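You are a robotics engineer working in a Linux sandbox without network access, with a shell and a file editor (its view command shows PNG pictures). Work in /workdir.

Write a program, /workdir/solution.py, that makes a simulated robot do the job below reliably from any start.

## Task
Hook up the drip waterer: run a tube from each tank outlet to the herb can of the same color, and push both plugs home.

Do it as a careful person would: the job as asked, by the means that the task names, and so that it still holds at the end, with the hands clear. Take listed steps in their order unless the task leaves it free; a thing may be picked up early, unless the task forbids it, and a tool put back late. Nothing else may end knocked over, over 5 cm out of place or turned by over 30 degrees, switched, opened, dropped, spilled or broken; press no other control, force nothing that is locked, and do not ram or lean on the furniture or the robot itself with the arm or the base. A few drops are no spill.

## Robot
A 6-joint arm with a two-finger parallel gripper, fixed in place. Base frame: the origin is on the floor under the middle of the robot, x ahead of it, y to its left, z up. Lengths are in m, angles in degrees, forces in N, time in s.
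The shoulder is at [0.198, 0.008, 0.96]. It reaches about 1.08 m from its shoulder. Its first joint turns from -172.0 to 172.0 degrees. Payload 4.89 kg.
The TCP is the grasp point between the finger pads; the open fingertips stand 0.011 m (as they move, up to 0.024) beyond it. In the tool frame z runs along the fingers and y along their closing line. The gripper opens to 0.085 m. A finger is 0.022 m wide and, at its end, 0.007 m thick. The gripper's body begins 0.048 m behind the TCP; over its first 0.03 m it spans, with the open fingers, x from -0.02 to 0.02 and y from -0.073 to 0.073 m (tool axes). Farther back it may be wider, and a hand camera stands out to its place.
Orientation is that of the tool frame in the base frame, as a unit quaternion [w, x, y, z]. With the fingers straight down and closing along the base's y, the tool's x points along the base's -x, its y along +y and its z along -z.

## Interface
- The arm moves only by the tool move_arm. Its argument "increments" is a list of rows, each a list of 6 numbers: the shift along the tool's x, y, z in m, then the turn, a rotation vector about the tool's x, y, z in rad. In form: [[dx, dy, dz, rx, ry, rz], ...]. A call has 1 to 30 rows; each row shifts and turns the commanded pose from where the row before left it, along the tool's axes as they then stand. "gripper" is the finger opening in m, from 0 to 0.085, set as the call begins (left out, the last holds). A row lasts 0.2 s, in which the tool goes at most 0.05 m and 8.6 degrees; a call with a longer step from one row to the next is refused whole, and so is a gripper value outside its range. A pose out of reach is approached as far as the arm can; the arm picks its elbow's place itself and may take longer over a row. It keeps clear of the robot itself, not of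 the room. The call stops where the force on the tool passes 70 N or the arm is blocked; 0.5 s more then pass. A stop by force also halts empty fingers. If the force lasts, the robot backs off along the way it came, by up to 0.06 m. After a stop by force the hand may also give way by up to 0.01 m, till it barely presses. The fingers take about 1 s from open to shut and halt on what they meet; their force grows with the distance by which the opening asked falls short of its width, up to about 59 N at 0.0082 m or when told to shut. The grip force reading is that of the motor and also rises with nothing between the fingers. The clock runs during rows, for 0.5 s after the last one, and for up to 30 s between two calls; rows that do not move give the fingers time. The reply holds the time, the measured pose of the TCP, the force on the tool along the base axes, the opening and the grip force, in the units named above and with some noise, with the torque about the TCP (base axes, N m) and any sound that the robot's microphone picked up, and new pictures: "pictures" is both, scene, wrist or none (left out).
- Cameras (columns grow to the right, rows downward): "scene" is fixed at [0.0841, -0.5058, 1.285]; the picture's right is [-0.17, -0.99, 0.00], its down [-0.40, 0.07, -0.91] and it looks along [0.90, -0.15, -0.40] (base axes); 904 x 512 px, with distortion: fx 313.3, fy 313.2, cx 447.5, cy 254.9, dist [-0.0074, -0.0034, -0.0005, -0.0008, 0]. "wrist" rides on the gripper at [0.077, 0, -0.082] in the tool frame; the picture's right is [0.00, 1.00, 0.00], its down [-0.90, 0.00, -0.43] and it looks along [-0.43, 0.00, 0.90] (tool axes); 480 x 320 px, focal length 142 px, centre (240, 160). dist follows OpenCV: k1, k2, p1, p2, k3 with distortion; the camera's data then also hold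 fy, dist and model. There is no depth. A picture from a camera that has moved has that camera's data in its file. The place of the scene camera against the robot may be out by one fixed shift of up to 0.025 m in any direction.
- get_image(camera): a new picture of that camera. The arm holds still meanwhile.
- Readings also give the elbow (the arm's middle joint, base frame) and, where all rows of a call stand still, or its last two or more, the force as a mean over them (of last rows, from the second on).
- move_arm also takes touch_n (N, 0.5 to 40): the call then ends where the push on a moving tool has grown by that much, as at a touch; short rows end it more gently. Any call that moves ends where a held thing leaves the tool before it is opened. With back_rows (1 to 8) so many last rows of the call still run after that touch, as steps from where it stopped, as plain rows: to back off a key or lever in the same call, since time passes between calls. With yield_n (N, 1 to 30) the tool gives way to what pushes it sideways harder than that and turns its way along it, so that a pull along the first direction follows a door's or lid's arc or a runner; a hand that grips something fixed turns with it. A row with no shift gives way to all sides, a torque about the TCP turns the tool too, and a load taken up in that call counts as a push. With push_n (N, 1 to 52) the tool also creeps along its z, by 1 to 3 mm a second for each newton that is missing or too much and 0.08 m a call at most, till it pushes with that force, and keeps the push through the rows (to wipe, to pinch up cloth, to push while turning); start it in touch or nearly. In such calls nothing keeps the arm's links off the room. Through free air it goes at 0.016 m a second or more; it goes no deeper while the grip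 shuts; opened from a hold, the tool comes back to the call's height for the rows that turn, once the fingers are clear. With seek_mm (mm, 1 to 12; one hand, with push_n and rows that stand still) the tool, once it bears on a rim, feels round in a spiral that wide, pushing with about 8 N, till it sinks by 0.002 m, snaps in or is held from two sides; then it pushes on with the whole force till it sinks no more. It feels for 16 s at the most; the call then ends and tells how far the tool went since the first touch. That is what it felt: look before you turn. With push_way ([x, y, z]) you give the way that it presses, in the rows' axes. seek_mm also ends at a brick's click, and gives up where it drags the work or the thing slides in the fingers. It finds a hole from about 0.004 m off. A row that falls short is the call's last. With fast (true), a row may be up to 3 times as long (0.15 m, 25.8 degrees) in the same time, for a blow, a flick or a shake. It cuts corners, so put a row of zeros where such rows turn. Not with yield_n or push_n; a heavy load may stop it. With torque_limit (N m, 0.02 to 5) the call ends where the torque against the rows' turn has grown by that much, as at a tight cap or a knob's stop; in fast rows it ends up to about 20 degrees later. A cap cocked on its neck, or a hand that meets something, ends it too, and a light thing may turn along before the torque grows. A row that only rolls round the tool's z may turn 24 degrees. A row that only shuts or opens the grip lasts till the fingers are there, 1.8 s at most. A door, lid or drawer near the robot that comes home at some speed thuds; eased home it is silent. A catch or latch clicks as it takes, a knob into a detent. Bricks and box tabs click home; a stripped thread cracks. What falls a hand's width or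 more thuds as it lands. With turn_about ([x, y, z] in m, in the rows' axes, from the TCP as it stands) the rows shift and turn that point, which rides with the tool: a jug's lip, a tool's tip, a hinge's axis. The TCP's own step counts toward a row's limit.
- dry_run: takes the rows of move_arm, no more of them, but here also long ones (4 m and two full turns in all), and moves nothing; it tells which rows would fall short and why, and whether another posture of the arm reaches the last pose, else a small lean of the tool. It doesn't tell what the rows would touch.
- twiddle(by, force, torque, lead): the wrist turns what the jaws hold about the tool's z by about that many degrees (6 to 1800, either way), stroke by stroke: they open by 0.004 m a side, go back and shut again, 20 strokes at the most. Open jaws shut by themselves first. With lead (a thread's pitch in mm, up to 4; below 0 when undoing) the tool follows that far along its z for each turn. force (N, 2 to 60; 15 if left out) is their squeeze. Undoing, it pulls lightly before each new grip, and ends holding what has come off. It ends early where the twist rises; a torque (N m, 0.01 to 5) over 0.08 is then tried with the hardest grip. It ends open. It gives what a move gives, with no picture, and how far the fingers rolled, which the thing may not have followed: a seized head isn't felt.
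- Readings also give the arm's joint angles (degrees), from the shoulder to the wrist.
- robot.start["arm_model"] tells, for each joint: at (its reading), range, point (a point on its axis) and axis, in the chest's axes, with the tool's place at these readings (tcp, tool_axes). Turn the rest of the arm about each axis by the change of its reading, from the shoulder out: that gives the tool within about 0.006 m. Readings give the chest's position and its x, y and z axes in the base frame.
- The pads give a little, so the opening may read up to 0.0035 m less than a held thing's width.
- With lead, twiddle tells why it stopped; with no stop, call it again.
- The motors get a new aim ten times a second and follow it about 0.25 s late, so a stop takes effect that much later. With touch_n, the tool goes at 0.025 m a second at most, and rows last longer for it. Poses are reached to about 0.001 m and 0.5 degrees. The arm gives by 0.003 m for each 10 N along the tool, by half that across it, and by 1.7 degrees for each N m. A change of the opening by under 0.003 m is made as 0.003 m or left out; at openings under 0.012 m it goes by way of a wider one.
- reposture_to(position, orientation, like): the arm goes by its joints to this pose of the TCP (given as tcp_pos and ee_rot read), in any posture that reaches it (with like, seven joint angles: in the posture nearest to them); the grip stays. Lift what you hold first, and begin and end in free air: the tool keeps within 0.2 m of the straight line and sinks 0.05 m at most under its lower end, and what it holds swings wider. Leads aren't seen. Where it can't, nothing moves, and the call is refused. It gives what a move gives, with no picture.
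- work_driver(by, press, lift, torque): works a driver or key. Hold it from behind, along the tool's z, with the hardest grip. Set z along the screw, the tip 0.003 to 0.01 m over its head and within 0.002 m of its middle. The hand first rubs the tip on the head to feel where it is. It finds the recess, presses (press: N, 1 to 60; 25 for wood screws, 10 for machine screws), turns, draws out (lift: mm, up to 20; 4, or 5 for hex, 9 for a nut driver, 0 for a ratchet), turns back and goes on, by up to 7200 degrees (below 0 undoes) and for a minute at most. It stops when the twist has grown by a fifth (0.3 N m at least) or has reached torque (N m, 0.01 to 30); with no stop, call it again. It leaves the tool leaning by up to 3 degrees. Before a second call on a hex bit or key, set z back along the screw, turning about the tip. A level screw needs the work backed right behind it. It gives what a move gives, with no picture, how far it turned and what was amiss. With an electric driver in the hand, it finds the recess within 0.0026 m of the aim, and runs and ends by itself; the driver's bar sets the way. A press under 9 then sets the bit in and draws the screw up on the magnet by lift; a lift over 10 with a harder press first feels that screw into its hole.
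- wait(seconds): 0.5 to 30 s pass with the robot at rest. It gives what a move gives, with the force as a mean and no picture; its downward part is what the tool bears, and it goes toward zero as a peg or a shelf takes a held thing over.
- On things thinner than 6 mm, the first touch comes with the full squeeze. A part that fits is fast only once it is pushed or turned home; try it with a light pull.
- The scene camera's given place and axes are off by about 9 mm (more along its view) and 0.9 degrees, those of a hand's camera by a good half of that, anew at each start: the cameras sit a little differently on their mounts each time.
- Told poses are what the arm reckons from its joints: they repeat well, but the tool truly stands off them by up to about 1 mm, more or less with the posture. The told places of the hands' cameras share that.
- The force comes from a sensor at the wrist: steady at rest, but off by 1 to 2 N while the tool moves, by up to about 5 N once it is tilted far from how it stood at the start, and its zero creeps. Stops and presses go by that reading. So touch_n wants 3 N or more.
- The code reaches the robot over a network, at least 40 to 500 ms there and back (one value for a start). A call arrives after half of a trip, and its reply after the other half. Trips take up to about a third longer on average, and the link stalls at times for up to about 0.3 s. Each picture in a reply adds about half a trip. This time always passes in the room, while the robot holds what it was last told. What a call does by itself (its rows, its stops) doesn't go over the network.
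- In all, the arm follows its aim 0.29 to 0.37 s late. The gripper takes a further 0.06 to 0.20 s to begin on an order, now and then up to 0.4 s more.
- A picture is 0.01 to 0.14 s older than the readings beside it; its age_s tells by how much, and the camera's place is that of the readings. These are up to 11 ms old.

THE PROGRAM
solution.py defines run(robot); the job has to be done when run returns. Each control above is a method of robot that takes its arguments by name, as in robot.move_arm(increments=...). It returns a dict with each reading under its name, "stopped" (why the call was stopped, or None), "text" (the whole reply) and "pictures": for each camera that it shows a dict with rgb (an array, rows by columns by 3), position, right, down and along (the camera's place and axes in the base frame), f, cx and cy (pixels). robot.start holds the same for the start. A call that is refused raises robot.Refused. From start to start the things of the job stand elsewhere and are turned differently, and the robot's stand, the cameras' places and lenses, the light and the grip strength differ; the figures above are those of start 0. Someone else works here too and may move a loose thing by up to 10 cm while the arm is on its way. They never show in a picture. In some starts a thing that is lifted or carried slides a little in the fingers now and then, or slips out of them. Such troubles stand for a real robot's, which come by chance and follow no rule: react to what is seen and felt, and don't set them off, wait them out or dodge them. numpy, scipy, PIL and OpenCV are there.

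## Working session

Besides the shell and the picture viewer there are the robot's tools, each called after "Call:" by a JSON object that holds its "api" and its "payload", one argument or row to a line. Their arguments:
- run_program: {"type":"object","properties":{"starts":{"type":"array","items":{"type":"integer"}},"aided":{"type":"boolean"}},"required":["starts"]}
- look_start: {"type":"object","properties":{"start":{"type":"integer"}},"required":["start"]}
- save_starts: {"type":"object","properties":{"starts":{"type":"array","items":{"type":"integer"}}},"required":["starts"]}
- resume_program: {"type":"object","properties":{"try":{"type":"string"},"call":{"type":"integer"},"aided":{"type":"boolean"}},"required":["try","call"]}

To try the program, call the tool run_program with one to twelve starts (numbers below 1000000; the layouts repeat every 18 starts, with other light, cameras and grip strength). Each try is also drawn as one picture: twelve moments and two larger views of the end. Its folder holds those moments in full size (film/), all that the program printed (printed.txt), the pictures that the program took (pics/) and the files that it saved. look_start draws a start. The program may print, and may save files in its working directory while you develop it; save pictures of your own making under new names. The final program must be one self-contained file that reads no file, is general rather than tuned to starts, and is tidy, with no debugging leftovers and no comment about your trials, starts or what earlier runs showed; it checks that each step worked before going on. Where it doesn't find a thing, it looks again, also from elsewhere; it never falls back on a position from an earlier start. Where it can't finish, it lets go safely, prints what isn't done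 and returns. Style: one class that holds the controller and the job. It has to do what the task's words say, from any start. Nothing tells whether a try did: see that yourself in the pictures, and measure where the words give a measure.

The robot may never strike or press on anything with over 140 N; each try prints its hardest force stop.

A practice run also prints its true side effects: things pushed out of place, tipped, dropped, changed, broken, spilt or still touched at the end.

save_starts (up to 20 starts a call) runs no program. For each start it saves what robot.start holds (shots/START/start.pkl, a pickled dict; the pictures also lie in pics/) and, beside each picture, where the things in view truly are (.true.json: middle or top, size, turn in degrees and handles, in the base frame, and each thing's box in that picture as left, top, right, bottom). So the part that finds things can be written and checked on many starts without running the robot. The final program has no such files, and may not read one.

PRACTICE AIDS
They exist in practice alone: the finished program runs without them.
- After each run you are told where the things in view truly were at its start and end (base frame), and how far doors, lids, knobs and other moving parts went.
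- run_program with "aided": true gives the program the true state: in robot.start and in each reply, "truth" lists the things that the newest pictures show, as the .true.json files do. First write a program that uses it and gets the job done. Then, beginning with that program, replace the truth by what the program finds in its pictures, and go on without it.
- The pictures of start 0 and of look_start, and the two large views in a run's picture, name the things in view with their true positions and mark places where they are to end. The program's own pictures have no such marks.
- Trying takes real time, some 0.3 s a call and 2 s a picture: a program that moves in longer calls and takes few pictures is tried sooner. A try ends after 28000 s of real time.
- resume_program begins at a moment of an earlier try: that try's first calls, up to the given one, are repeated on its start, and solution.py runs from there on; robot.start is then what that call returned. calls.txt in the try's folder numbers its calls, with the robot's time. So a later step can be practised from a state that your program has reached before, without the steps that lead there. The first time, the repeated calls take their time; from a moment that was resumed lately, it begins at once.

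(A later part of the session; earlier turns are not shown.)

```bash
cd /workdir && cat dev/parts/40_table*
```

```text
    # Reading the table top

    def develop(self, view):
        """Adds to a view how teal each pixel is, how much it looks like a thin dark line, and where that can be told."""
        ahead, right = np.meshgrid(np.arange(-0.26, -0.02, 0.01), np.arange(-0.36, 0.37, 0.01))
        seen = self.sample(view, self.spot(ahead, right, 0)).reshape(-1, 3)
        seen = seen[seen.min(1) > max(0.6 * np.percentile(seen.min(1), 98), 20)]
        white = np.median(seen, 0) if len(seen) > 20 else np.percentile(view.rgb, 85, axis=(0, 1))
        rgb = view.rgb / np.float32(white)
        red, green, blue = np.moveaxis(cv2.GaussianBlur(rgb, (0, 0), 0.5), -1, 0)
        chroma = np.minimum(green, blue) - red - 1.2 * np.abs(green - blue)
        view.teal = np.float32(np.clip(chroma / (0.26 * np.maximum(green, 0.55)) - 0.15, 0, 1))
        shade = rgb.max(-1)
        hand = np.uint8(shade < 0.42)
        hand[:len(hand) // 2 + 10] = 0
        _, labels = cv2.connectedComponents(cv2.morphologyEx(hand, cv2.MORPH_OPEN, np.ones((7, 7), np.uint8)))
        hidden = np.isin(labels, labels[-1][labels[-1] > 0])
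        view.open = cv2.erode(np.float32(~hidden), np.ones((5, 5), np.uint8))
        flat = cv2.GaussianBlur(self.lay_flat(view, shade, 0.0), (0, 0), 1.0)
        flat = cv2.morphologyEx(flat, cv2.MORPH_CLOSE, np.ones((13, 13), np.uint8))
        ground = cv2.warpPerspective(flat, self.map_to_picture(view, 0.0), shade.shape[::-1])
        view.lit = view.open * np.float32(ground > 0.42)
        view.dark = np.float32(np.clip((ground - shade) / np.maximum(0.75 * ground - 0.15, 0.25), 0, 1)) * view.lit
        return view

    @staticmethod
    def map_grid():
        return np.meshgrid(*(np.arange(low, high, CELL) for low, high in zip(MAP_FROM, MAP_TO)), indexing="ij")

    @staticmethod
    def read(layer, places):
        """A map's values at places (ahead, right), or those of a stack of maps at (ahead, right, up)."""
        places = np.asarray(places)
        index = (places.reshape(-1, layer.ndim) - np.r_[MAP_FROM, LEVELS[0]][:layer.ndim]) / [CELL, CELL, LEVEL_STEP][:layer.ndim]
        return ndimage.map_coordinates(layer, index.T, order=1, mode="nearest").reshape(places.shape[:-1])

    def map_to_picture(self, view, up):
        pos, axes = self.camera(view)
        lens = np.array([[view.f, 0, view.centre[0]], [0, view.f, view.centre[1]], [0, 0, 1]])
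        return lens @ axes.T @ np.column_stack([*(CELL * self.waterer_axes().T[1::-1]), self.spot(*MAP_FROM, up) - pos])

    def lay_flat(self, view, image, up):
        """A view's image as a map of the level that lies this far over the table."""
        size = tuple(np.int32(np.ceil((MAP_TO - MAP_FROM) / CELL))[::-1])
        return cv2.warpPerspective(image, self.map_to_picture(view, up), size, flags=cv2.INTER_LINEAR | cv2.WARP_INVERSE_MAP)

    def weigh(self, views):
        """Adds to each view how sharply it shows each cell of the map, or that the waterer hides it."""
        grid = np.stack([*self.map_grid(), np.full_like(self.map_grid()[0], PLUG_RADIUS)], -1)
        beside = np.abs(grid[..., RIGHT]) > RAIL_HALF
        for view in views:
            eye = self.local(self.camera(view)[0])
            view.sharp = np.float32((0.25 * eye[HEIGHT] / np.sum((grid - eye) ** 2, -1)) ** 3)
            for box in BODY:
                spans = (np.array(box)[:, None] - eye) / (grid[beside] - eye)
                enters, leaves = spans.min(0).max(-1), spans.max(0).min(-1)
                view.sharp[beside] *= (enters > leaves) | (enters > 1) | (leaves < 0)

    def blend(self, views, image, mask, up, unseen=0.0):
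        """What the views agree on for one level: their images laid flat, each counting as much as it is sharp."""
        total, weight = 1e-4 * unseen, 1e-4
        for view in views:
            share = view.sharp * (self.lay_flat(view, mask(view), up) > 0.99)
            total, weight = total + share * self.lay_flat(view, image(view), up), weight + share
        return total / weight

    def find_plugs(self, views):
        """The plugs that lie about: a teal body with a dark tip before it and a black tube behind it."""
        ahead, right = self.map_grid()
        on_table = ((ahead < -0.006) | (np.abs(right) > RAIL_HALF + 0.005)) & (np.abs(right) < 0.46)
        seated = (ahead > -0.025) & np.any([np.abs(right - self.seat(s)[RIGHT]) < 0.015 for s in self.filled if s < SOCKETS], 0)
        turns = rad(np.arange(0, 360, 6))
        along, across = self.unit(turns), self.unit(turns + np.pi / 2)
        centres, fits = [], []
        for up in PLUG_RADIUS + np.array([0, 0.005, 0.011, 0.018])[:1 if len(views) == 1 else 4]:
            teal = self.blend(views, lambda view: view.teal, lambda view: view.open, up)
            dark = self.blend(views, lambda view: view.dark, lambda view: view.open, up)
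            core = (cv2.blur(teal, (5, 5)) > 0.6) & on_table & ~(seated & (up > 0.015))
            places = np.stack([ahead[core], right[core]], -1)

            def mean(layer, lengthwise, sideways):
                return np.mean([self.read(layer, places[:, None] + u * along + v * across)
                                for u in lengthwise for v in sideways], 0)

            centres.append(np.c_[places, np.full(len(places), up)])
            fits.append(mean(teal, (-0.009, -0.003, 0.003, 0.009), (-0.005, 0, 0.005))
                        + 0.35 * mean(dark, (-0.016, -0.019), (-0.002, 0.002)) + 0.3 * mean(dark, (-0.024, -0.029, -0.034, -0.039), (0,))
                        + 0.15 * mean(dark, (0.018,), (0,)) - 0.1 * mean(dark, (0.028, 0.033), (0,))
                        - 0.15 * mean(teal, (-0.006, 0.006), (-0.012, 0.012)) - 0.3 * mean(teal, (-0.017, 0.019), (-0.004, 0.004))
                        - 10 * (up - PLUG_RADIUS))
        centres, fit = np.concatenate(centres), np.concatenate(fits)
        centres, ups = centres[:, :2], centres[:, 2]
        plugs = []
        while fit.size and fit.max() > 0.85 and len(plugs) < 2 * SOCKETS - len(self.filled):
            i, k = np.unravel_index(np.argmax(fit), fit.shape)
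            near = (np.linalg.norm(centres - centres[i], axis=1) < 0.006) & (ups == ups[i])
            share = np.where(near[:, None] & (along @ along[k] > 0.95), np.maximum(fit - fit[i, k] + 0.08, 0), 0)
            way = share.sum(0) @ along
            plugs.append(Rec(at=share.sum(1) @ centres / share.sum(), turn=np.arctan2(way[1], way[0]), up=ups[i], fit=fit[i, k]))
            eye = np.average([self.local(self.camera(view)[0]) for view in views], 0,
                             [self.read(view.sharp, centres[i]) for view in views])
            slant = (ups - ups[i])[:, None] * (centres[i] - eye[:2]) / eye[2]
            for reach in (-0.005, 0, 0.005):
                offset = (centres + slant)[:, None] + reach * along - centres[i]
                fit[np.hypot(np.maximum(np.abs(offset @ along[k]) - 0.006, 0), offset @ across[k]) < 0.0115] = 0
        return plugs

    def follow(self, chart, plug):
        """Follows the tube from a plug to a little past its middle, in all likely ways at once.

        Gives, for each step, the states (ahead, right, up, heading, length, cost) and the state before each.
        """
        bends, climbs = (x.ravel() for x in np.meshgrid(rad(np.array([0, -5, 5, -11, 11, -18, 18, -27, 27])), [0, -0.002, 0.002]))
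        tail = plug.at - PLUG_HALF * self.unit(plug.turn)
        state = np.array([[*(tail + side * self.unit(plug.turn + np.pi / 2)), plug.up + lift, plug.turn + np.pi, 0,
                           (side / 0.003) ** 2 + (lift / 0.005) ** 2]
                          for side in (-0.002, 0, 0.002) for lift in (-0.004, -0.002, 0, 0.002, 0.004, 0.008)])
        history = [(state, np.zeros(len(state), int))]
        for n in range(1, int((TUBE_LENGTH / 2 + 0.04) / STRIDE)):
            parent = np.repeat(np.arange(len(state)), len(bends))
            bend, climb = np.tile(bends, len(state)), np.tile(climbs, len(state))
            state = state[parent]
            state[:, 3] += bend
            state[:, :2] += STRIDE * self.unit(state[:, 3])
            state[:, 2] += climb
            state[:, 4] += np.hypot(STRIDE, climb)
            supple = rad(14 + 16 * np.exp(-((state[:, 4] - TUBE_LENGTH / 2) / 0.035) ** 2))
            state[:, 5] += (self.read(chart, state[:, :3]) * min(n / 4, 1) + (bend / supple) ** 2 + 100 * np.abs(climb)
                            + 10 * (state[:, 2] < 0.001))
            order = np.argsort(state[:, 5])[:6000]
            cells = np.round(state[order, :3] / [CELL, CELL, 0.004]) @ [1e9, 1e6, 1e3] + np.round(state[order, 3] / rad(8)) % 360
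            keep = order[np.sort(np.unique(cells, return_index=True)[1])[:700]]
            state = state[keep]
            history.append((state, parent[keep]))
        return history

    def trace_tubes(self, chart, plugs):
        """For any two plugs that may share a tube, how unlikely that is and its course; for each plug, its tube's start."""
        histories = [self.follow(chart, plug) for plug in plugs]
        half = round(TUBE_LENGTH / 2 / STRIDE)

        def meeting_point(state, side):
            return np.c_[state[:, :3] / 0.004, side * self.unit(state[:, 3]) / rad(25),
                         side * (state[:, 4] - TUBE_LENGTH / 2) / 0.012, np.sqrt(state[:, 5]) * (side > 0)]

        def course(history, n, i):
            places = []
            for state, parents in history[n::-1]:
                places.append(state[i, :3])
                i = parents[i]
            return np.array(places)

        routes = {}
        for i, history in enumerate(histories):
            names = [(n, k) for n in range(half - 10, len(history)) for k in range(len(history[n][0]))]
            tree = cKDTree(meeting_point(np.concatenate([state for state, _ in history[half - 10:]]), 1))
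            for j, other in enumerate(histories):
                state = other[half - 1][0]
                apart, found = tree.query(meeting_point(state, -1), distance_upper_bound=np.sqrt(2 * ALONE))
                k = np.argmin(apart ** 2 + state[:, 5])
                cost = apart[k] ** 2 + state[k, 5]
                if i != j and cost < routes.get((i, j), (2 * ALONE,))[0]:
                    way = np.concatenate([course(history, *names[found[k]])[::-1], course(other, half - 1, k)[1:]])
                    routes[i, j], routes[j, i] = (cost, way), (cost, way[::-1])
        stubs = [course(history, half - 10, 0)[::-1] for history in histories]
        return {pair: route for pair, route in routes.items() if pair[0] < pair[1]}, stubs

    @staticmethod
    def pair_up(count, routes):
        """The likely ways to pair the plugs, best first, as (cost, pairs). No two tubes can share a stretch."""
        def shared(one, other):
            return max(np.sum(cdist(one * [1, 1, 0.6], other * [1, 1, 0.6]).min(1) < 0.0025) - 4, 0) * 0.8

        clash = {(p, q): shared(routes[p][1], routes[q][1]) for p in routes for q in routes if p[0] < q[0]}
        ways = [(0.0, [], tuple(range(count)))]
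        least = [min([ALONE] + [cost / 2 for pair, (cost, _) in routes.items() if i in pair]) for i in range(count)]
        for first in range(count):
            grown = [way for way in ways if first not in way[2]]
            for cost, pairs, left in ways:
                if first in left:
                    grown.append((cost + ALONE, pairs, left[1:]))
                    grown += [(cost + routes[first, other][0] + sum(clash[pair, (first, other)] for pair in pairs),
                               pairs + [(first, other)], tuple(k for k in left[1:] if k != other))
                              for other in left if (first, other) in routes]
            ways = sorted(grown, key=lambda way: way[0] + sum(least[k] for k in way[2]))[:400]
        return [way[:2] for way in ways]

    def measure_heights(self, views, course):
        """Sets a course's heights to those at which the views agree best on the dark line."""
        way = np.gradient(ndimage.gaussian_filter1d(course[:, :2], 1.5, axis=0, mode="nearest"), axis=0)
        normal = np.c_[self.unit(np.arctan2(way[:, 1], way[:, 0]) + np.pi / 2), np.zeros(len(way))]
        lifts, sides = np.arange(-0.006, 0.0061, 0.0005), np.arange(-0.007, 0.0071, 0.001)
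        sight = course - self.local(np.mean([self.camera(view)[0] for view in views], 0))
        sight[:, 1] = 0
        points = (course[:, None, None] + lifts[:, None, None] * (sight / sight[:, 2:])[:, None, None]
                  + sides[:, None] * normal[:, None, None])
        world = self.spot(*np.moveaxis(points.reshape(len(course), -1, 3), -1, 0))
        darks = np.array([self.sample(view, world, view.dark) for view in views])
        weights = np.array([self.read(view.sharp, course[:, :2])[:, None] * self.sample(view, world, view.lit).min(1)[:, None]
                            for view in views]) + 1e-9
        mean = (weights * darks).sum(0) / weights.sum(0)
        misfit = (weights * (darks - mean) ** 2).sum(0).reshape(points.shape[:-1]).sum(-1)
        misfit = ndimage.gaussian_filter1d(misfit, 2.0, axis=0, mode="nearest") + 2e-3 * (lifts / 0.003) ** 2
        return course + lifts[np.argmin(misfit, 1)][:, None] * sight / sight[:, 2:]

    @staticmethod
    def crossings(one, other):
        """By how much one tube lies higher than the other, at each place where they cross."""
        apart = cdist(one.line[:, :2], other.line[:, :2])
        zones, count = ndimage.label(apart < 0.006)

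        def height(tube, middle, gaps):
            near = slice(max(middle - 9, 0), middle + 10)
            return np.average(tube.line[near, 2], weights=(gaps[near] > 0.006) + 0.05)

        rises = []
        for zone in range(1, count + 1):
            i, j = np.int32(ndimage.center_of_mass(zones == zone))
            heights = height(one, i, apart.min(1)), height(other, j, apart.min(0))
            if apart[zones == zone].min() < 0.003 and max(heights) > 0.004:
                rises.append(heights[0] - heights[1])
        return rises

    def same_place(self, plug, other):
        return np.linalg.norm(plug.at - other.at) < 0.005 and abs(self.wrap(plug.turn - other.turn)) < rad(10)

    def read_table(self, views, can):
        """The loose plugs and their tubes. The plug in the given can's socket, if any, takes part too."""
        self.weigh(views)
        loose = self.find_plugs(views)
        seated = [] if can is None else [Rec(at=self.seat(can)[:2], turn=0.0, up=RAIL_HEIGHT)]
        plugs = seated + loose
        chart = np.stack([self.blend(views, lambda view: np.minimum(2.5 * (1 - view.dark) ** 2, 2.5 - 2 * view.teal),
                                     lambda view: view.lit, up, unseen=0.7) for up in LEVELS], -1)
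        routes, stubs = self.trace_tubes(chart, plugs)
        for (i, j), (cost, course) in routes.items():
            if seated and i == 0:
                cost += sum(odds for other, odds in self.strangers if self.same_place(other, plugs[j]))
            else:
                cost += 25 * max(np.linalg.norm(plugs[i].at - plugs[j].at) - 0.05, 0)
            routes[i, j] = cost, course
        ways = self.pair_up(len(plugs), routes)
        total, pairs = ways[0]
        for i, plug in enumerate(plugs):
            plug.partner, plug.course, plug.doubt, plug.over_partner = None, stubs[i], 1.0, 0.0
            plug.odds = [(other, min([cost - total for cost, way in ways if (min(i, j), max(i, j)) in way] + [25]))
                         for j, other in enumerate(plugs) if j != i]
        tubes = []
        for i, j in pairs:
            doubt = max([np.exp((total - cost) / 6) for cost, way in ways if (i, j) not in way] + [0])
            course = self.measure_heights(views, routes[i, j][1])
            for one, other, way in ((i, j, course), (j, i, course[::-1])):
                plugs[one].partner, plugs[one].course, plugs[one].doubt = plugs[other], way, doubt
                plugs[one].cost = routes[i, j][0]
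            tubes.append(Rec(ends=[plugs[i], plugs[j]]))
        tubes += [Rec(ends=[plug]) for plug in plugs if plug.partner is None]
        for tube in tubes:
            axes = [[[*(end.at + u * self.unit(end.turn)), end.up] for u in np.arange(0.02, -0.02, -STRIDE)] for end in tube.ends]
            tube.line = np.concatenate([axes[0], tube.ends[0].course] + [axis[::-1] for axis in axes[1:]])
            for end, way in zip(tube.ends, (1, -1)):
                end.tube = tube
                if end.partner:
                    end.over_partner = sum(self.crossings(Rec(line=tube.line[::way][:42]), Rec(line=tube.line[::-way][:42])))
        for tube in tubes:
            rises = [(other, rise) for other in tubes if other is not tube for rise in self.crossings(tube, other)]
            tube.lies_under = [other for other, rise in rises if rise < 0.0015]
        dark = self.blend(views, lambda view: view.dark, lambda view: view.lit, TUBE_RADIUS + 0.001)
        scene = Rec(loose=loose, seated=(seated or [None])[0], tubes=tubes, dark=dark, views=views)
        self.show(scene)
        return scene

    def sweep(self, stops):
        """Pictures of the table from these stops (ahead, right, up, tilt), beginning on the hand's side."""
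        self.to_aisle(0.15)
        views = []
        for ahead, right, up, tilt in stops[::1 if self.pose[RIGHT] < 0 else -1]:
            pose = self.within_reach(np.array([ahead, right, up, 0, rad(tilt), 0]))
            if pose[AHEAD] < AISLE + 0.02 or abs(pose[RIGHT]) > RAIL_HALF + 0.085:
                way = [self.changed(end, ahead=AISLE) for end in (self.pose, pose) if end[AHEAD] > AISLE + 0.02]
                reply = self.travel(*way, pose, step=0.04, rest=2, gripper=0.016, pictures="wrist")
                views.append(self.develop(self.view_after(reply)))
        self.to_aisle()
        return views

    def look_over_table(self, can=None):
        """Reads the table top; where a plug or its partner is missing, it looks again from elsewhere."""
        stops = [(-0.14, -0.29, 0.15, 8), (-0.18, -0.145, 0.15, 2), (-0.14, 0, 0.15, 8), (-0.18, 0.145, 0.15, 2),
                 (-0.14, 0.29, 0.15, 8)]
        flanks = [[(0.06, side * 0.335, 0.17, 0)] * (side in self.flanks) for side in (-1, 1)]
        more = [(0.0, -0.36, 0.15, 8), (-0.20, -0.35, 0.13, 0), (-0.15, -0.21, 0.11, 14), (-0.15, -0.07, 0.11, 14),
                (-0.15, 0.07, 0.11, 14), (-0.15, 0.21, 0.11, 14), (-0.20, 0.35, 0.13, 0), (0.0, 0.36, 0.15, 8)]
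        views = []
        for again in range(2 if self.puzzled else 4):
            views = views + self.sweep(more) if again % 2 else self.sweep(flanks[0] + stops + flanks[1])
            scene = self.read_table(views, can)
            self.puzzled = len(scene.loose) < 2 * SOCKETS - len(self.filled) or any(plug.partner is None for plug in scene.loose)
            if not self.puzzled:
                break
        self.flanks = {np.sign(plug.at[RIGHT]) for plug in scene.loose if plug.at[AHEAD] > -0.03 and abs(plug.at[RIGHT]) > RAIL_HALF}
        return scene

    def measure_plug(self, view, middle, pitches):
        """Fits the outline of a plug that points ahead and should be at this place.

        Gives how well it fits, its pitch, and how far it is off across the line of sight, with that direction.
        """
        ahead, side = self.waterer_axes().T[:2]
        centre = self.spot(*middle)
        eye, _ = self.camera(view)
        distance = np.linalg.norm(centre - eye)
        sight = (centre - eye) / distance
        across = np.cross(side, sight) / np.linalg.norm(np.cross(side, sight))
        side_on = np.cross(sight, across)
        cell = 0.0004
        patch = self.sample(view, centre + np.arange(-75, 76)[:, None, None] * cell * across
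                            + np.arange(-45, 46)[None, :, None] * cell * side_on)
        grey = np.median((patch / np.maximum(patch.mean(-1, keepdims=True), 1))[:, np.r_[:20, -20:0]].reshape(-1, 3), 0)
        red, green, blue = np.moveaxis(patch[:, 22:-22] / np.float32(np.clip(grey, 0.85, 1.15)), -1, 0)
        chroma = np.minimum(green, blue) - red - 0.7 * np.abs(green - blue)
        teal = np.clip(chroma / max(np.percentile(chroma[:, 12:-12], 80), 10), 0, 1)
        rim = self.unit(np.arange(16) * np.pi / 8)
        fits = []
        for pitch in pitches:
            axis = ahead * np.cos(pitch) + UP * np.sin(pitch)
            outline = np.zeros((101, 39), np.float32)
            for ends, radius, paint in ((PLUG_BODY, PLUG_RADIUS + 0.0002, 1), ((-0.024, PLUG_BODY[0]), 0.004, 0)):
                points = (np.array(ends)[:, None, None] * axis + radius * rim @ [side, np.cross(axis, side)]).reshape(-1, 3)
                flat = np.c_[points @ side_on, points @ across] * (distance / (distance + points @ sight))[:, None]
                cv2.fillConvexPoly(outline, cv2.convexHull(np.int32(np.round((flat / cell + [19, 50]) * 16))), paint, shift=4)
            match = cv2.matchTemplate(teal, cv2.GaussianBlur(outline, (0, 0), 1.8), cv2.TM_CCOEFF_NORMED).max(1)
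            fits.append((match.max(), pitch, (np.argmax(match) - 25) * cell))
        score, pitch, offset = max(fits)
        return Rec(score=score, pitch=pitch, offset=offset, way=across @ self.waterer_axes())
```

```bash
cd /workdir && cat dev/parts/50_plan*
```

```text
    # Room for the hand

    @staticmethod
    def hand_points(opening):
        """Points on the outside of the hand, in the tool's axes."""
        half = opening / 2
        outline = np.array([(FINGER_REACH, -0.011, 0.011, half + FINGER_THICKNESS), (-0.010, -0.011, 0.011, half + 0.014),
                            (-0.028, -0.018, 0.018, half + 0.032), (-0.060, -0.02, 0.02, 0.066), (-0.068, -0.04, 0.095, 0.05),
                            (-0.100, -0.07, 0.095, 0.045), (-0.140, -0.07, 0.06, 0.045), (-0.240, -0.05, 0.05, 0.05)])
        depths = np.r_[np.arange(FINGER_REACH, -0.07, -0.006), np.arange(-0.07, -0.24, -0.015)]
        front, back, side = (np.interp(-depths, -outline[:, 0], outline[:, k])[:, None, None] for k in (1, 2, 3))
        x = front + (back - front) * np.linspace(0, 1, 4)[:, None]
        y = side * np.linspace(-1, 1, 5)
        return np.stack(np.broadcast_arrays(x, y, depths[:, None, None]), -1).reshape(-1, 3)

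    def clearance(self, pose, opening, apart_from=None):
        """How far the hand stays from the waterer and from the plugs that are home."""
        pos, axes = self.tool_at(pose)
        points = self.local(pos + self.hand_points(opening) @ axes.T)[:, None]
        boxes = BODY + [(self.seat(socket) - [0.03, 0.008, 0.008], self.seat(socket) + [0.01, 0.008, 0.008])
                        for socket in self.filled - {apart_from}]
        low, high = np.moveaxis(np.array(boxes, float), 1, 0)
        return np.linalg.norm(np.maximum(np.maximum(low - points, points - high), 0), axis=-1).min()

    def footprint(self, at, turn, inner, outer, lengthwise):
        across = np.linspace(inner, outer, 5)
        return (at + np.linspace(*lengthwise, 9)[:, None, None] * self.unit(turn)
                + np.r_[-across, across][:, None] * self.unit(turn + np.pi / 2)).reshape(-1, 2)

    def from_plugs(self, points, plugs):
        """How far the nearest of these points is from the skin of these plugs."""
        least = 1.0
        for plug in plugs:
            along, across = (np.abs((points - plug.at) @ self.unit(plug.turn + angle)) for angle in (0, np.pi / 2))
            for half, radius in ((PLUG_NOSE + 0.001, PLUG_RADIUS), (PLUG_HALF, 0.0035)):
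                outside = np.stack([along - half, across - radius])
                least = min(least, (np.linalg.norm(np.maximum(outside, 0), axis=0) + np.minimum(outside.max(0), 0)).min())
        return least

    @staticmethod
    def from_tubes(points, tubes):
        """How far the nearest of these points is from the skin of these tubes, seen from above."""
        return min([cdist(points, tube.line[:, :2]).min() - TUBE_RADIUS for tube in tubes] + [1.0])

    @staticmethod
    def over_table(at, margin):
        return at[AHEAD] > TABLE_FRONT + margin and TABLE_LEFT + margin < at[RIGHT] < TABLE_RIGHT - margin

    def setbacks_at(self, at):
        return sum(np.linalg.norm(at - place) < 0.012 for place in self.setbacks)

    def hooked_up(self):
        return [can for can, outlet in self.outlet_of.items() if {can, outlet} <= self.filled]

    def under_arcs(self, right, other):
        """Whether tubes that are hooked up stand out from the waterer anywhere between these two places."""
        spans = [sorted(self.seat(s)[RIGHT] for s in (can, outlet)) for can, outlet in self.outlet_of.items() if can in self.filled]
        return any(low - 0.06 < max(right, other) and high + 0.06 > min(right, other) for low, high in spans)

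    def among_arcs(self, at):
        """How deep a place lies where tubes that are hooked up may run low enough to get behind a finger."""
        return max([min(at[AHEAD] + 0.085, 0.11 - abs(at[RIGHT] - self.seat(can)[RIGHT])) for can in self.hooked_up()] + [-1.0])

    # Choosing what to take and where to put it

    def pinch_risk(self, scene, plug):
        """The risk that the fingers meet something else as they come down beside a plug, and their best opening."""
        plugs = [other for other in scene.loose if other is not plug]
        tubes = [tube for tube in scene.tubes if tube is not plug.tube]
        options = []
        for opening in (0.030, 0.026, 0.022):
            ground = self.footprint(plug.at, plug.turn, 0.0105, opening / 2 + FINGER_THICKNESS, (-0.017, 0.008))
            options.append(((0.030 - opening) * 60 + max(0.003 - self.from_plugs(ground, plugs), 0) * 700
                            + 1.5 * (self.from_tubes(ground, tubes) < 0.001), opening))
        risk, opening = min(options)
        return (risk + 2.5 * self.setbacks_at(plug.at) + np.clip(400 * self.among_arcs(plug.at), 0, 8)
                + 3 * (self.from_tubes(plug.at[None], plug.tube.lies_under) < 0.012)), opening

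    def socket_pose(self, socket, tilt, spare=0.015):
        """The hand's pose with a plug home in this socket, rolled as little as the arm's reach allows."""
        for roll in rad(np.array([0, -8, 8, -16, 16, -24, 24])):
            pose = np.r_[self.seat(socket), 0, tilt, roll]
            if self.reachable(pose, spare):
                return pose
        return None

    def plan_grip(self, scene, plug, socket):
        """The least risky way to take a plug off the table so that the hand can bring it to the socket."""
        risk, opening = self.pinch_risk(scene, plug)
        risk += 150 * (plug.up - PLUG_RADIUS)
        best = Rec(risk=np.inf)
        for tilt in rad(np.array([18, 12, 24, 30, 35])):
            end = self.socket_pose(socket, tilt)
            for roll in rad(np.array([0, -6, 6])):
                pose = np.r_[plug.at, plug.up, plug.turn, tilt, roll]
                if end is not None and self.reachable(pose) and (room := self.clearance(pose, opening)) > 0.004:
                    cost = risk + abs(tilt - rad(18)) * 3 + abs(roll) * 6 + max(0.012 - room, 0) * 100 + abs(end[ROLL]) * 2
                    if cost < best.risk:
                        best = Rec(plug=plug, socket=socket, pose=pose, opening=opening, risk=cost)
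                    break
        return best

    def plan_starts(self, scene):
        """The ways to begin the next tube, best first. The row of cans fills outward from where it was begun and the
        tubes keep their order from left to right, so that each one's other plug trails where the hand can get at it."""
        done = [socket for socket in self.filled if socket < SOCKETS]
        sockets = [s for s in range(SOCKETS) if s not in done and (not done or s + 1 in done or s - 1 in done)]
        options = []
        for socket in sockets:
            target = self.seat(socket)[RIGHT]
            side = np.sign(socket - np.mean(done)) if done else 0
            for plug in scene.loose:
                other = plug.partner or plug
                lag = other.at[RIGHT] - target
                crowding = min(max(0.085 - (lag * side if done else abs(lag)), 0), max(0.22 - abs(lag), 0))
                rest = [p for p in scene.loose if p.tube is not plug.tube]
                on_left = sum(p.at[RIGHT] < (plug.at[RIGHT] + other.at[RIGHT]) / 2 for p in rest) / 2
                out_of_order = abs(on_left - sum(s not in done for s in range(socket)))
                passed = sum((p.at[RIGHT] - target) * (p.at[RIGHT] - plug.at[RIGHT]) < 0 for p in rest)
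                covered = sum(abs(p.at[RIGHT] - target) < 0.05 and p.at[AHEAD] > -0.06 for p in rest)
                outer_plug = (other.at[RIGHT] - plug.at[RIGHT]) * np.sign(lag) < 0
                cost = (crowding * 40 + out_of_order * 1.2 + passed * 0.6 + covered * 0.8 + abs(plug.at[RIGHT] - target) * 4
                        + plug.doubt + outer_plug * 1.5 + 2 * min(len(plug.tube.lies_under), 2)
                        + (0 if done else (socket - SOCKETS // 2) ** 2 * 0.25))
                options.append((cost, socket, plug))
        starts = []
        for cost, socket, plug in sorted(options, key=lambda option: option[0])[:12]:
            grip = self.plan_grip(scene, plug, socket)
            starts.append(Rec(plug=plug, grip=grip, wish=cost, cost=cost + grip.risk))
        return sorted(starts, key=lambda start: start.cost)

    def plan_hold(self, scene, plug, wish, farthest=TUBE_LENGTH / 2 - 0.022, flips=(False, True)):
        """Where to take a plug's tube: as near the wished distance behind the plug as there is room for the fingers.

        The hand faces the plug, or away from it when flipped."""
        course = plug.course
        others = [tube for tube in scene.tubes if tube is not plug.tube]
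        smooth = ndimage.gaussian_filter1d(course, 1.0, axis=0, mode="nearest")
        best = Rec(risk=np.inf)
        for n in range(3, min(len(course) - 3, int(farthest / STRIDE))):
            at, way = smooth[n, :2], smooth[n - 3] - smooth[n + 3]
            toward = np.arctan2(way[1], way[0])
            up = PLUG_RADIUS - 0.0005 + max(np.median(course[n - 2:n + 3, 2]) - 0.005, 0)
            near = others + [Rec(line=course[np.abs(np.arange(len(course)) - n) > 7])]
            base = (abs(n * STRIDE - wish) * 40 + 40 * (up - PLUG_RADIUS) + 2.5 * self.setbacks_at(at)
                    + np.clip(400 * self.among_arcs(at), 0, 8)
                    + 3 * (1 - self.read(scene.dark, course[n - 1:n + 2, :2]).mean()) * (up < 0.012))
            if base > best.risk or not self.over_table(at, 0.008):
                continue
            for opening in (0.018, 0.012):
                ground = self.footprint(at, toward, 0.0, opening / 2 + FINGER_THICKNESS, (-FINGER_HALF, FINGER_HALF))
                risk = (base + (0.018 - opening) * 100 + max(0.002 - self.from_plugs(ground, scene.loose), 0) * 1000
                        + min(max(0.002 - self.from_tubes(ground, near), 0) * 900, 4))
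                for flipped in flips:
                    turn = self.wrap(toward + np.pi * flipped)
                    pose = np.r_[at + (FINGER_HALF + 0.0045 - PLUG_NOSE) * self.unit(turn), up, turn, 0, 0]
                    cost = risk + 0.1 * abs(turn)
                    if cost < best.risk and self.reachable(pose) and self.clearance(pose, opening) > 0.006:
                        best = Rec(plug=plug, pose=pose, flipped=flipped, at=at, opening=opening, risk=cost,
                                   behind=PLUG_HALF + n * STRIDE)
        return best

    @staticmethod
    def bend_of(plug):
        return plug.course[min(round(TUBE_LENGTH / 2 / STRIDE), len(plug.course) - 1), :2]

    def plan_swing(self, scene, hold, side):
        """How to swing the held leg about the tube's bend, and slide it lengthwise, so that its plug can be taken.

        Of two equal ways, the one toward this side is chosen. The more has been tried in vain, the farther it goes."""
        plug = hold.plug
        bend = self.bend_of(plug)
        leg = plug.at - bend
        way = leg / np.linalg.norm(leg)
        anchored = plug.partner is not None and plug.partner is scene.seated
        plugs = [other for other in scene.loose if other.tube is not plug.tube]
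        tubes = [tube for tube in scene.tubes if tube is not plug.tube]
        options = []
        for angle in rad(np.array([0, -12, 12, -20, 20, -28, 28, -38, 38, -50, 50, -65, 65, -80, 80, -100, 100])):
            for slide in (0,) if anchored else (0, 0.03, -0.03, -0.06, -0.09):
                at = bend + slide * way + np.linalg.norm(leg) * self.unit(np.arctan2(leg[1], leg[0]) + angle)
                turn = self.wrap(plug.turn + angle)
                mates = [Rec(at=plug.partner.at + slide * way, turn=plug.partner.turn)] if plug.partner and not anchored else []
                pose = np.r_[at, PLUG_RADIUS, turn, rad(18), 0]
                ground = self.footprint(at, turn, 0, 0.025, (-0.03, 0.025))
                cost = (abs(angle) * 1.2 + abs(slide) * 12 - 0.4 * side * np.sign(at[RIGHT] - plug.at[RIGHT])
                        + max(0.015 - self.from_plugs(ground, plugs + mates), 0) * 200
                        + max(0.006 - self.from_tubes(ground, tubes), 0) * 200
                        + max(0.025 - self.clearance(pose, 0.03), 0) * 300 + np.clip(self.among_arcs(at) + 0.025, 0, 0.05) * 150
                        + max(-0.18 - at[AHEAD], 0) * 60 + 20 * (not self.over_table(at, 0.04))
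                        + 20 * (not self.reachable(pose, 0.02)) + 8 * (slide < 0 and not self.over_table(bend + slide * way, -0.02))
                        + max(min(0.03 + 0.02 * self.in_vain, 0.12) - np.linalg.norm(at - plug.at), 0) * 150)
                if plug.partner:
                    other_leg = plug.partner.at - bend
                    across = np.array([-other_leg[1], other_leg[0]]) / np.linalg.norm(other_leg)
                    before, after = (hold.at - bend) @ across, (at - bend - slide * way) @ across
                    cost += 12 * (before * np.sign(after) < -0.005) + max(0.06 - abs(after), 0) * 60
                options.append(Rec(cost=cost, angle=angle, slide=slide * way))
        return min(options, key=lambda option: option.cost)

    def plan_lift(self, scene):
        """How to take, beside its bend, a loose tube that lies on the one being hooked up, or else one on top of that."""
        own = scene.seated.tube
        options = [Rec(risk=np.inf)]
        for indirect, tubes in enumerate((own.lies_under, [top for cover in own.lies_under for top in cover.lies_under])):
            for tube in tubes:
                for plug in tube.ends if tube is not own and len(tube.ends) == 2 else []:
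                    hold = self.plan_hold(scene, plug, TUBE_LENGTH / 2 - 0.038, flips=[False])
                    hold.risk += 1.5 * indirect + 3 * any(top is not own for top in tube.lies_under)
                    options.append(hold)
        return min(options, key=lambda hold: hold.risk)

    def plan_landing(self, scene, hold):
        """Where to lay a tube that is held beside its bend, off the one being hooked up: its plugs' place and heading."""
        tube, own = hold.plug.tube, scene.seated.tube
        tubes = [other for other in scene.tubes if other is not tube and other is not own]
        plugs = [other for other in scene.loose if other.tube is not tube]
        side = np.sign(tube.line[:, RIGHT].mean() - scene.seated.at[RIGHT])
        best = Rec(cost=np.inf)
        for turn in rad(np.array([0, -30, 30, -60, 60, -90, 90])):
            for at in np.mgrid[-0.075:-0.2:-0.035, -0.34:0.39:0.02].reshape(2, -1).T:
                bend = at - (TUBE_LENGTH / 2 + 0.01) * self.unit(turn)
                if not self.over_table(bend, 0.015):
                    continue
                body, head = self.footprint(at, turn, 0, 0.03, (-0.19, 0.02)), self.footprint(at, turn, 0, 0.04, (-0.02, 0.03))
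                cost = (max(0.04 - self.from_tubes(body, [own]), 0) * 200 + abs(turn) * 0.5
                        + sum(max(0.08 - np.linalg.norm(other.at - at), 0) for other in plugs) * 50
                        + sum((self.from_tubes(head, [other]) < 0.004) + 0.7 * (self.from_tubes(body, [other]) < 0.01) for other in tubes)
                        + np.clip(self.among_arcs(at) + 0.05, 0, 0.05) * 100 + max(TABLE_LEFT + 0.07 - bend[RIGHT], 0) * 15
                        + abs(at[RIGHT] - scene.seated.at[RIGHT] - side * 0.2) * 4)
                for tilt in rad(np.array([-45, -25])):
                    touch = np.r_[at + (0.115 - hold.behind) * self.unit(turn), 0.26, turn, tilt, 0]
                    if cost + tilt * 3 < best.cost and self.reachable(touch) and self.reachable(np.r_[at, 0, turn, 0, 0]):
                        best = Rec(cost=cost + tilt * 3, at=at, touch=touch)
        return best

    def plan_pull(self, scene, plugs):
        """How to take one of these plugs, or its tube close behind it, whichever way it lies."""
        options = [Rec(risk=np.inf)]
        for plug in plugs:
            hold = self.plan_hold(scene, plug, 0.012, 0.10)
            hold.risk += 2
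            options.append(hold)
            risk, opening = self.pinch_risk(scene, plug)
            for flipped in (False, True):
                for tilt in rad(np.array([0, 15])):
                    pose = np.r_[plug.at, max(plug.up - 0.003, PLUG_RADIUS), self.wrap(plug.turn + np.pi * flipped), tilt, 0]
                    if self.reachable(pose) and (room := self.clearance(pose, opening)) > 0.004:
                        options.append(Rec(plug=plug, pose=pose, flipped=flipped, opening=opening, behind=0.0,
                                           risk=risk + tilt + 0.3 * abs(pose[TURN]) + max(0.012 - room, 0) * 100
                                           + max(plug.at[AHEAD] + 0.12, 0) * 10))
        return min(options, key=lambda option: option.risk)

    def plan_lane(self, tubes):
        """The freest stretch of the aisle, clear of these tubes, as the places (right) where it begins and ends."""
        points = np.concatenate([tube.line[:, RIGHT] for tube in tubes] + [[]])
        free = [self.seat(can)[RIGHT] for can in range(SOCKETS) if can not in self.hooked_up()]
        options = []
        for middle in np.arange(-0.16, 0.21, 0.02):
            for way in (-1, 1):
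                begin, end = middle - 0.12 * way, middle + 0.18 * way
                options.append((np.clip((0.23 - np.abs(points - middle)) / 0.08, 0, 1).sum() / 50
                                + min(abs(right - middle + 0.18 * way) for right in free) * 4
                                + 5 * (not self.reachable(np.array([AISLE, begin, 0.38, 0, 0, 0]), 0.04))
                                + 5 * (not self.reachable(np.array([AISLE, end, 0.05, 0, 0, 0]), 0.04)), begin, end))
        return min(options)[1:]
```

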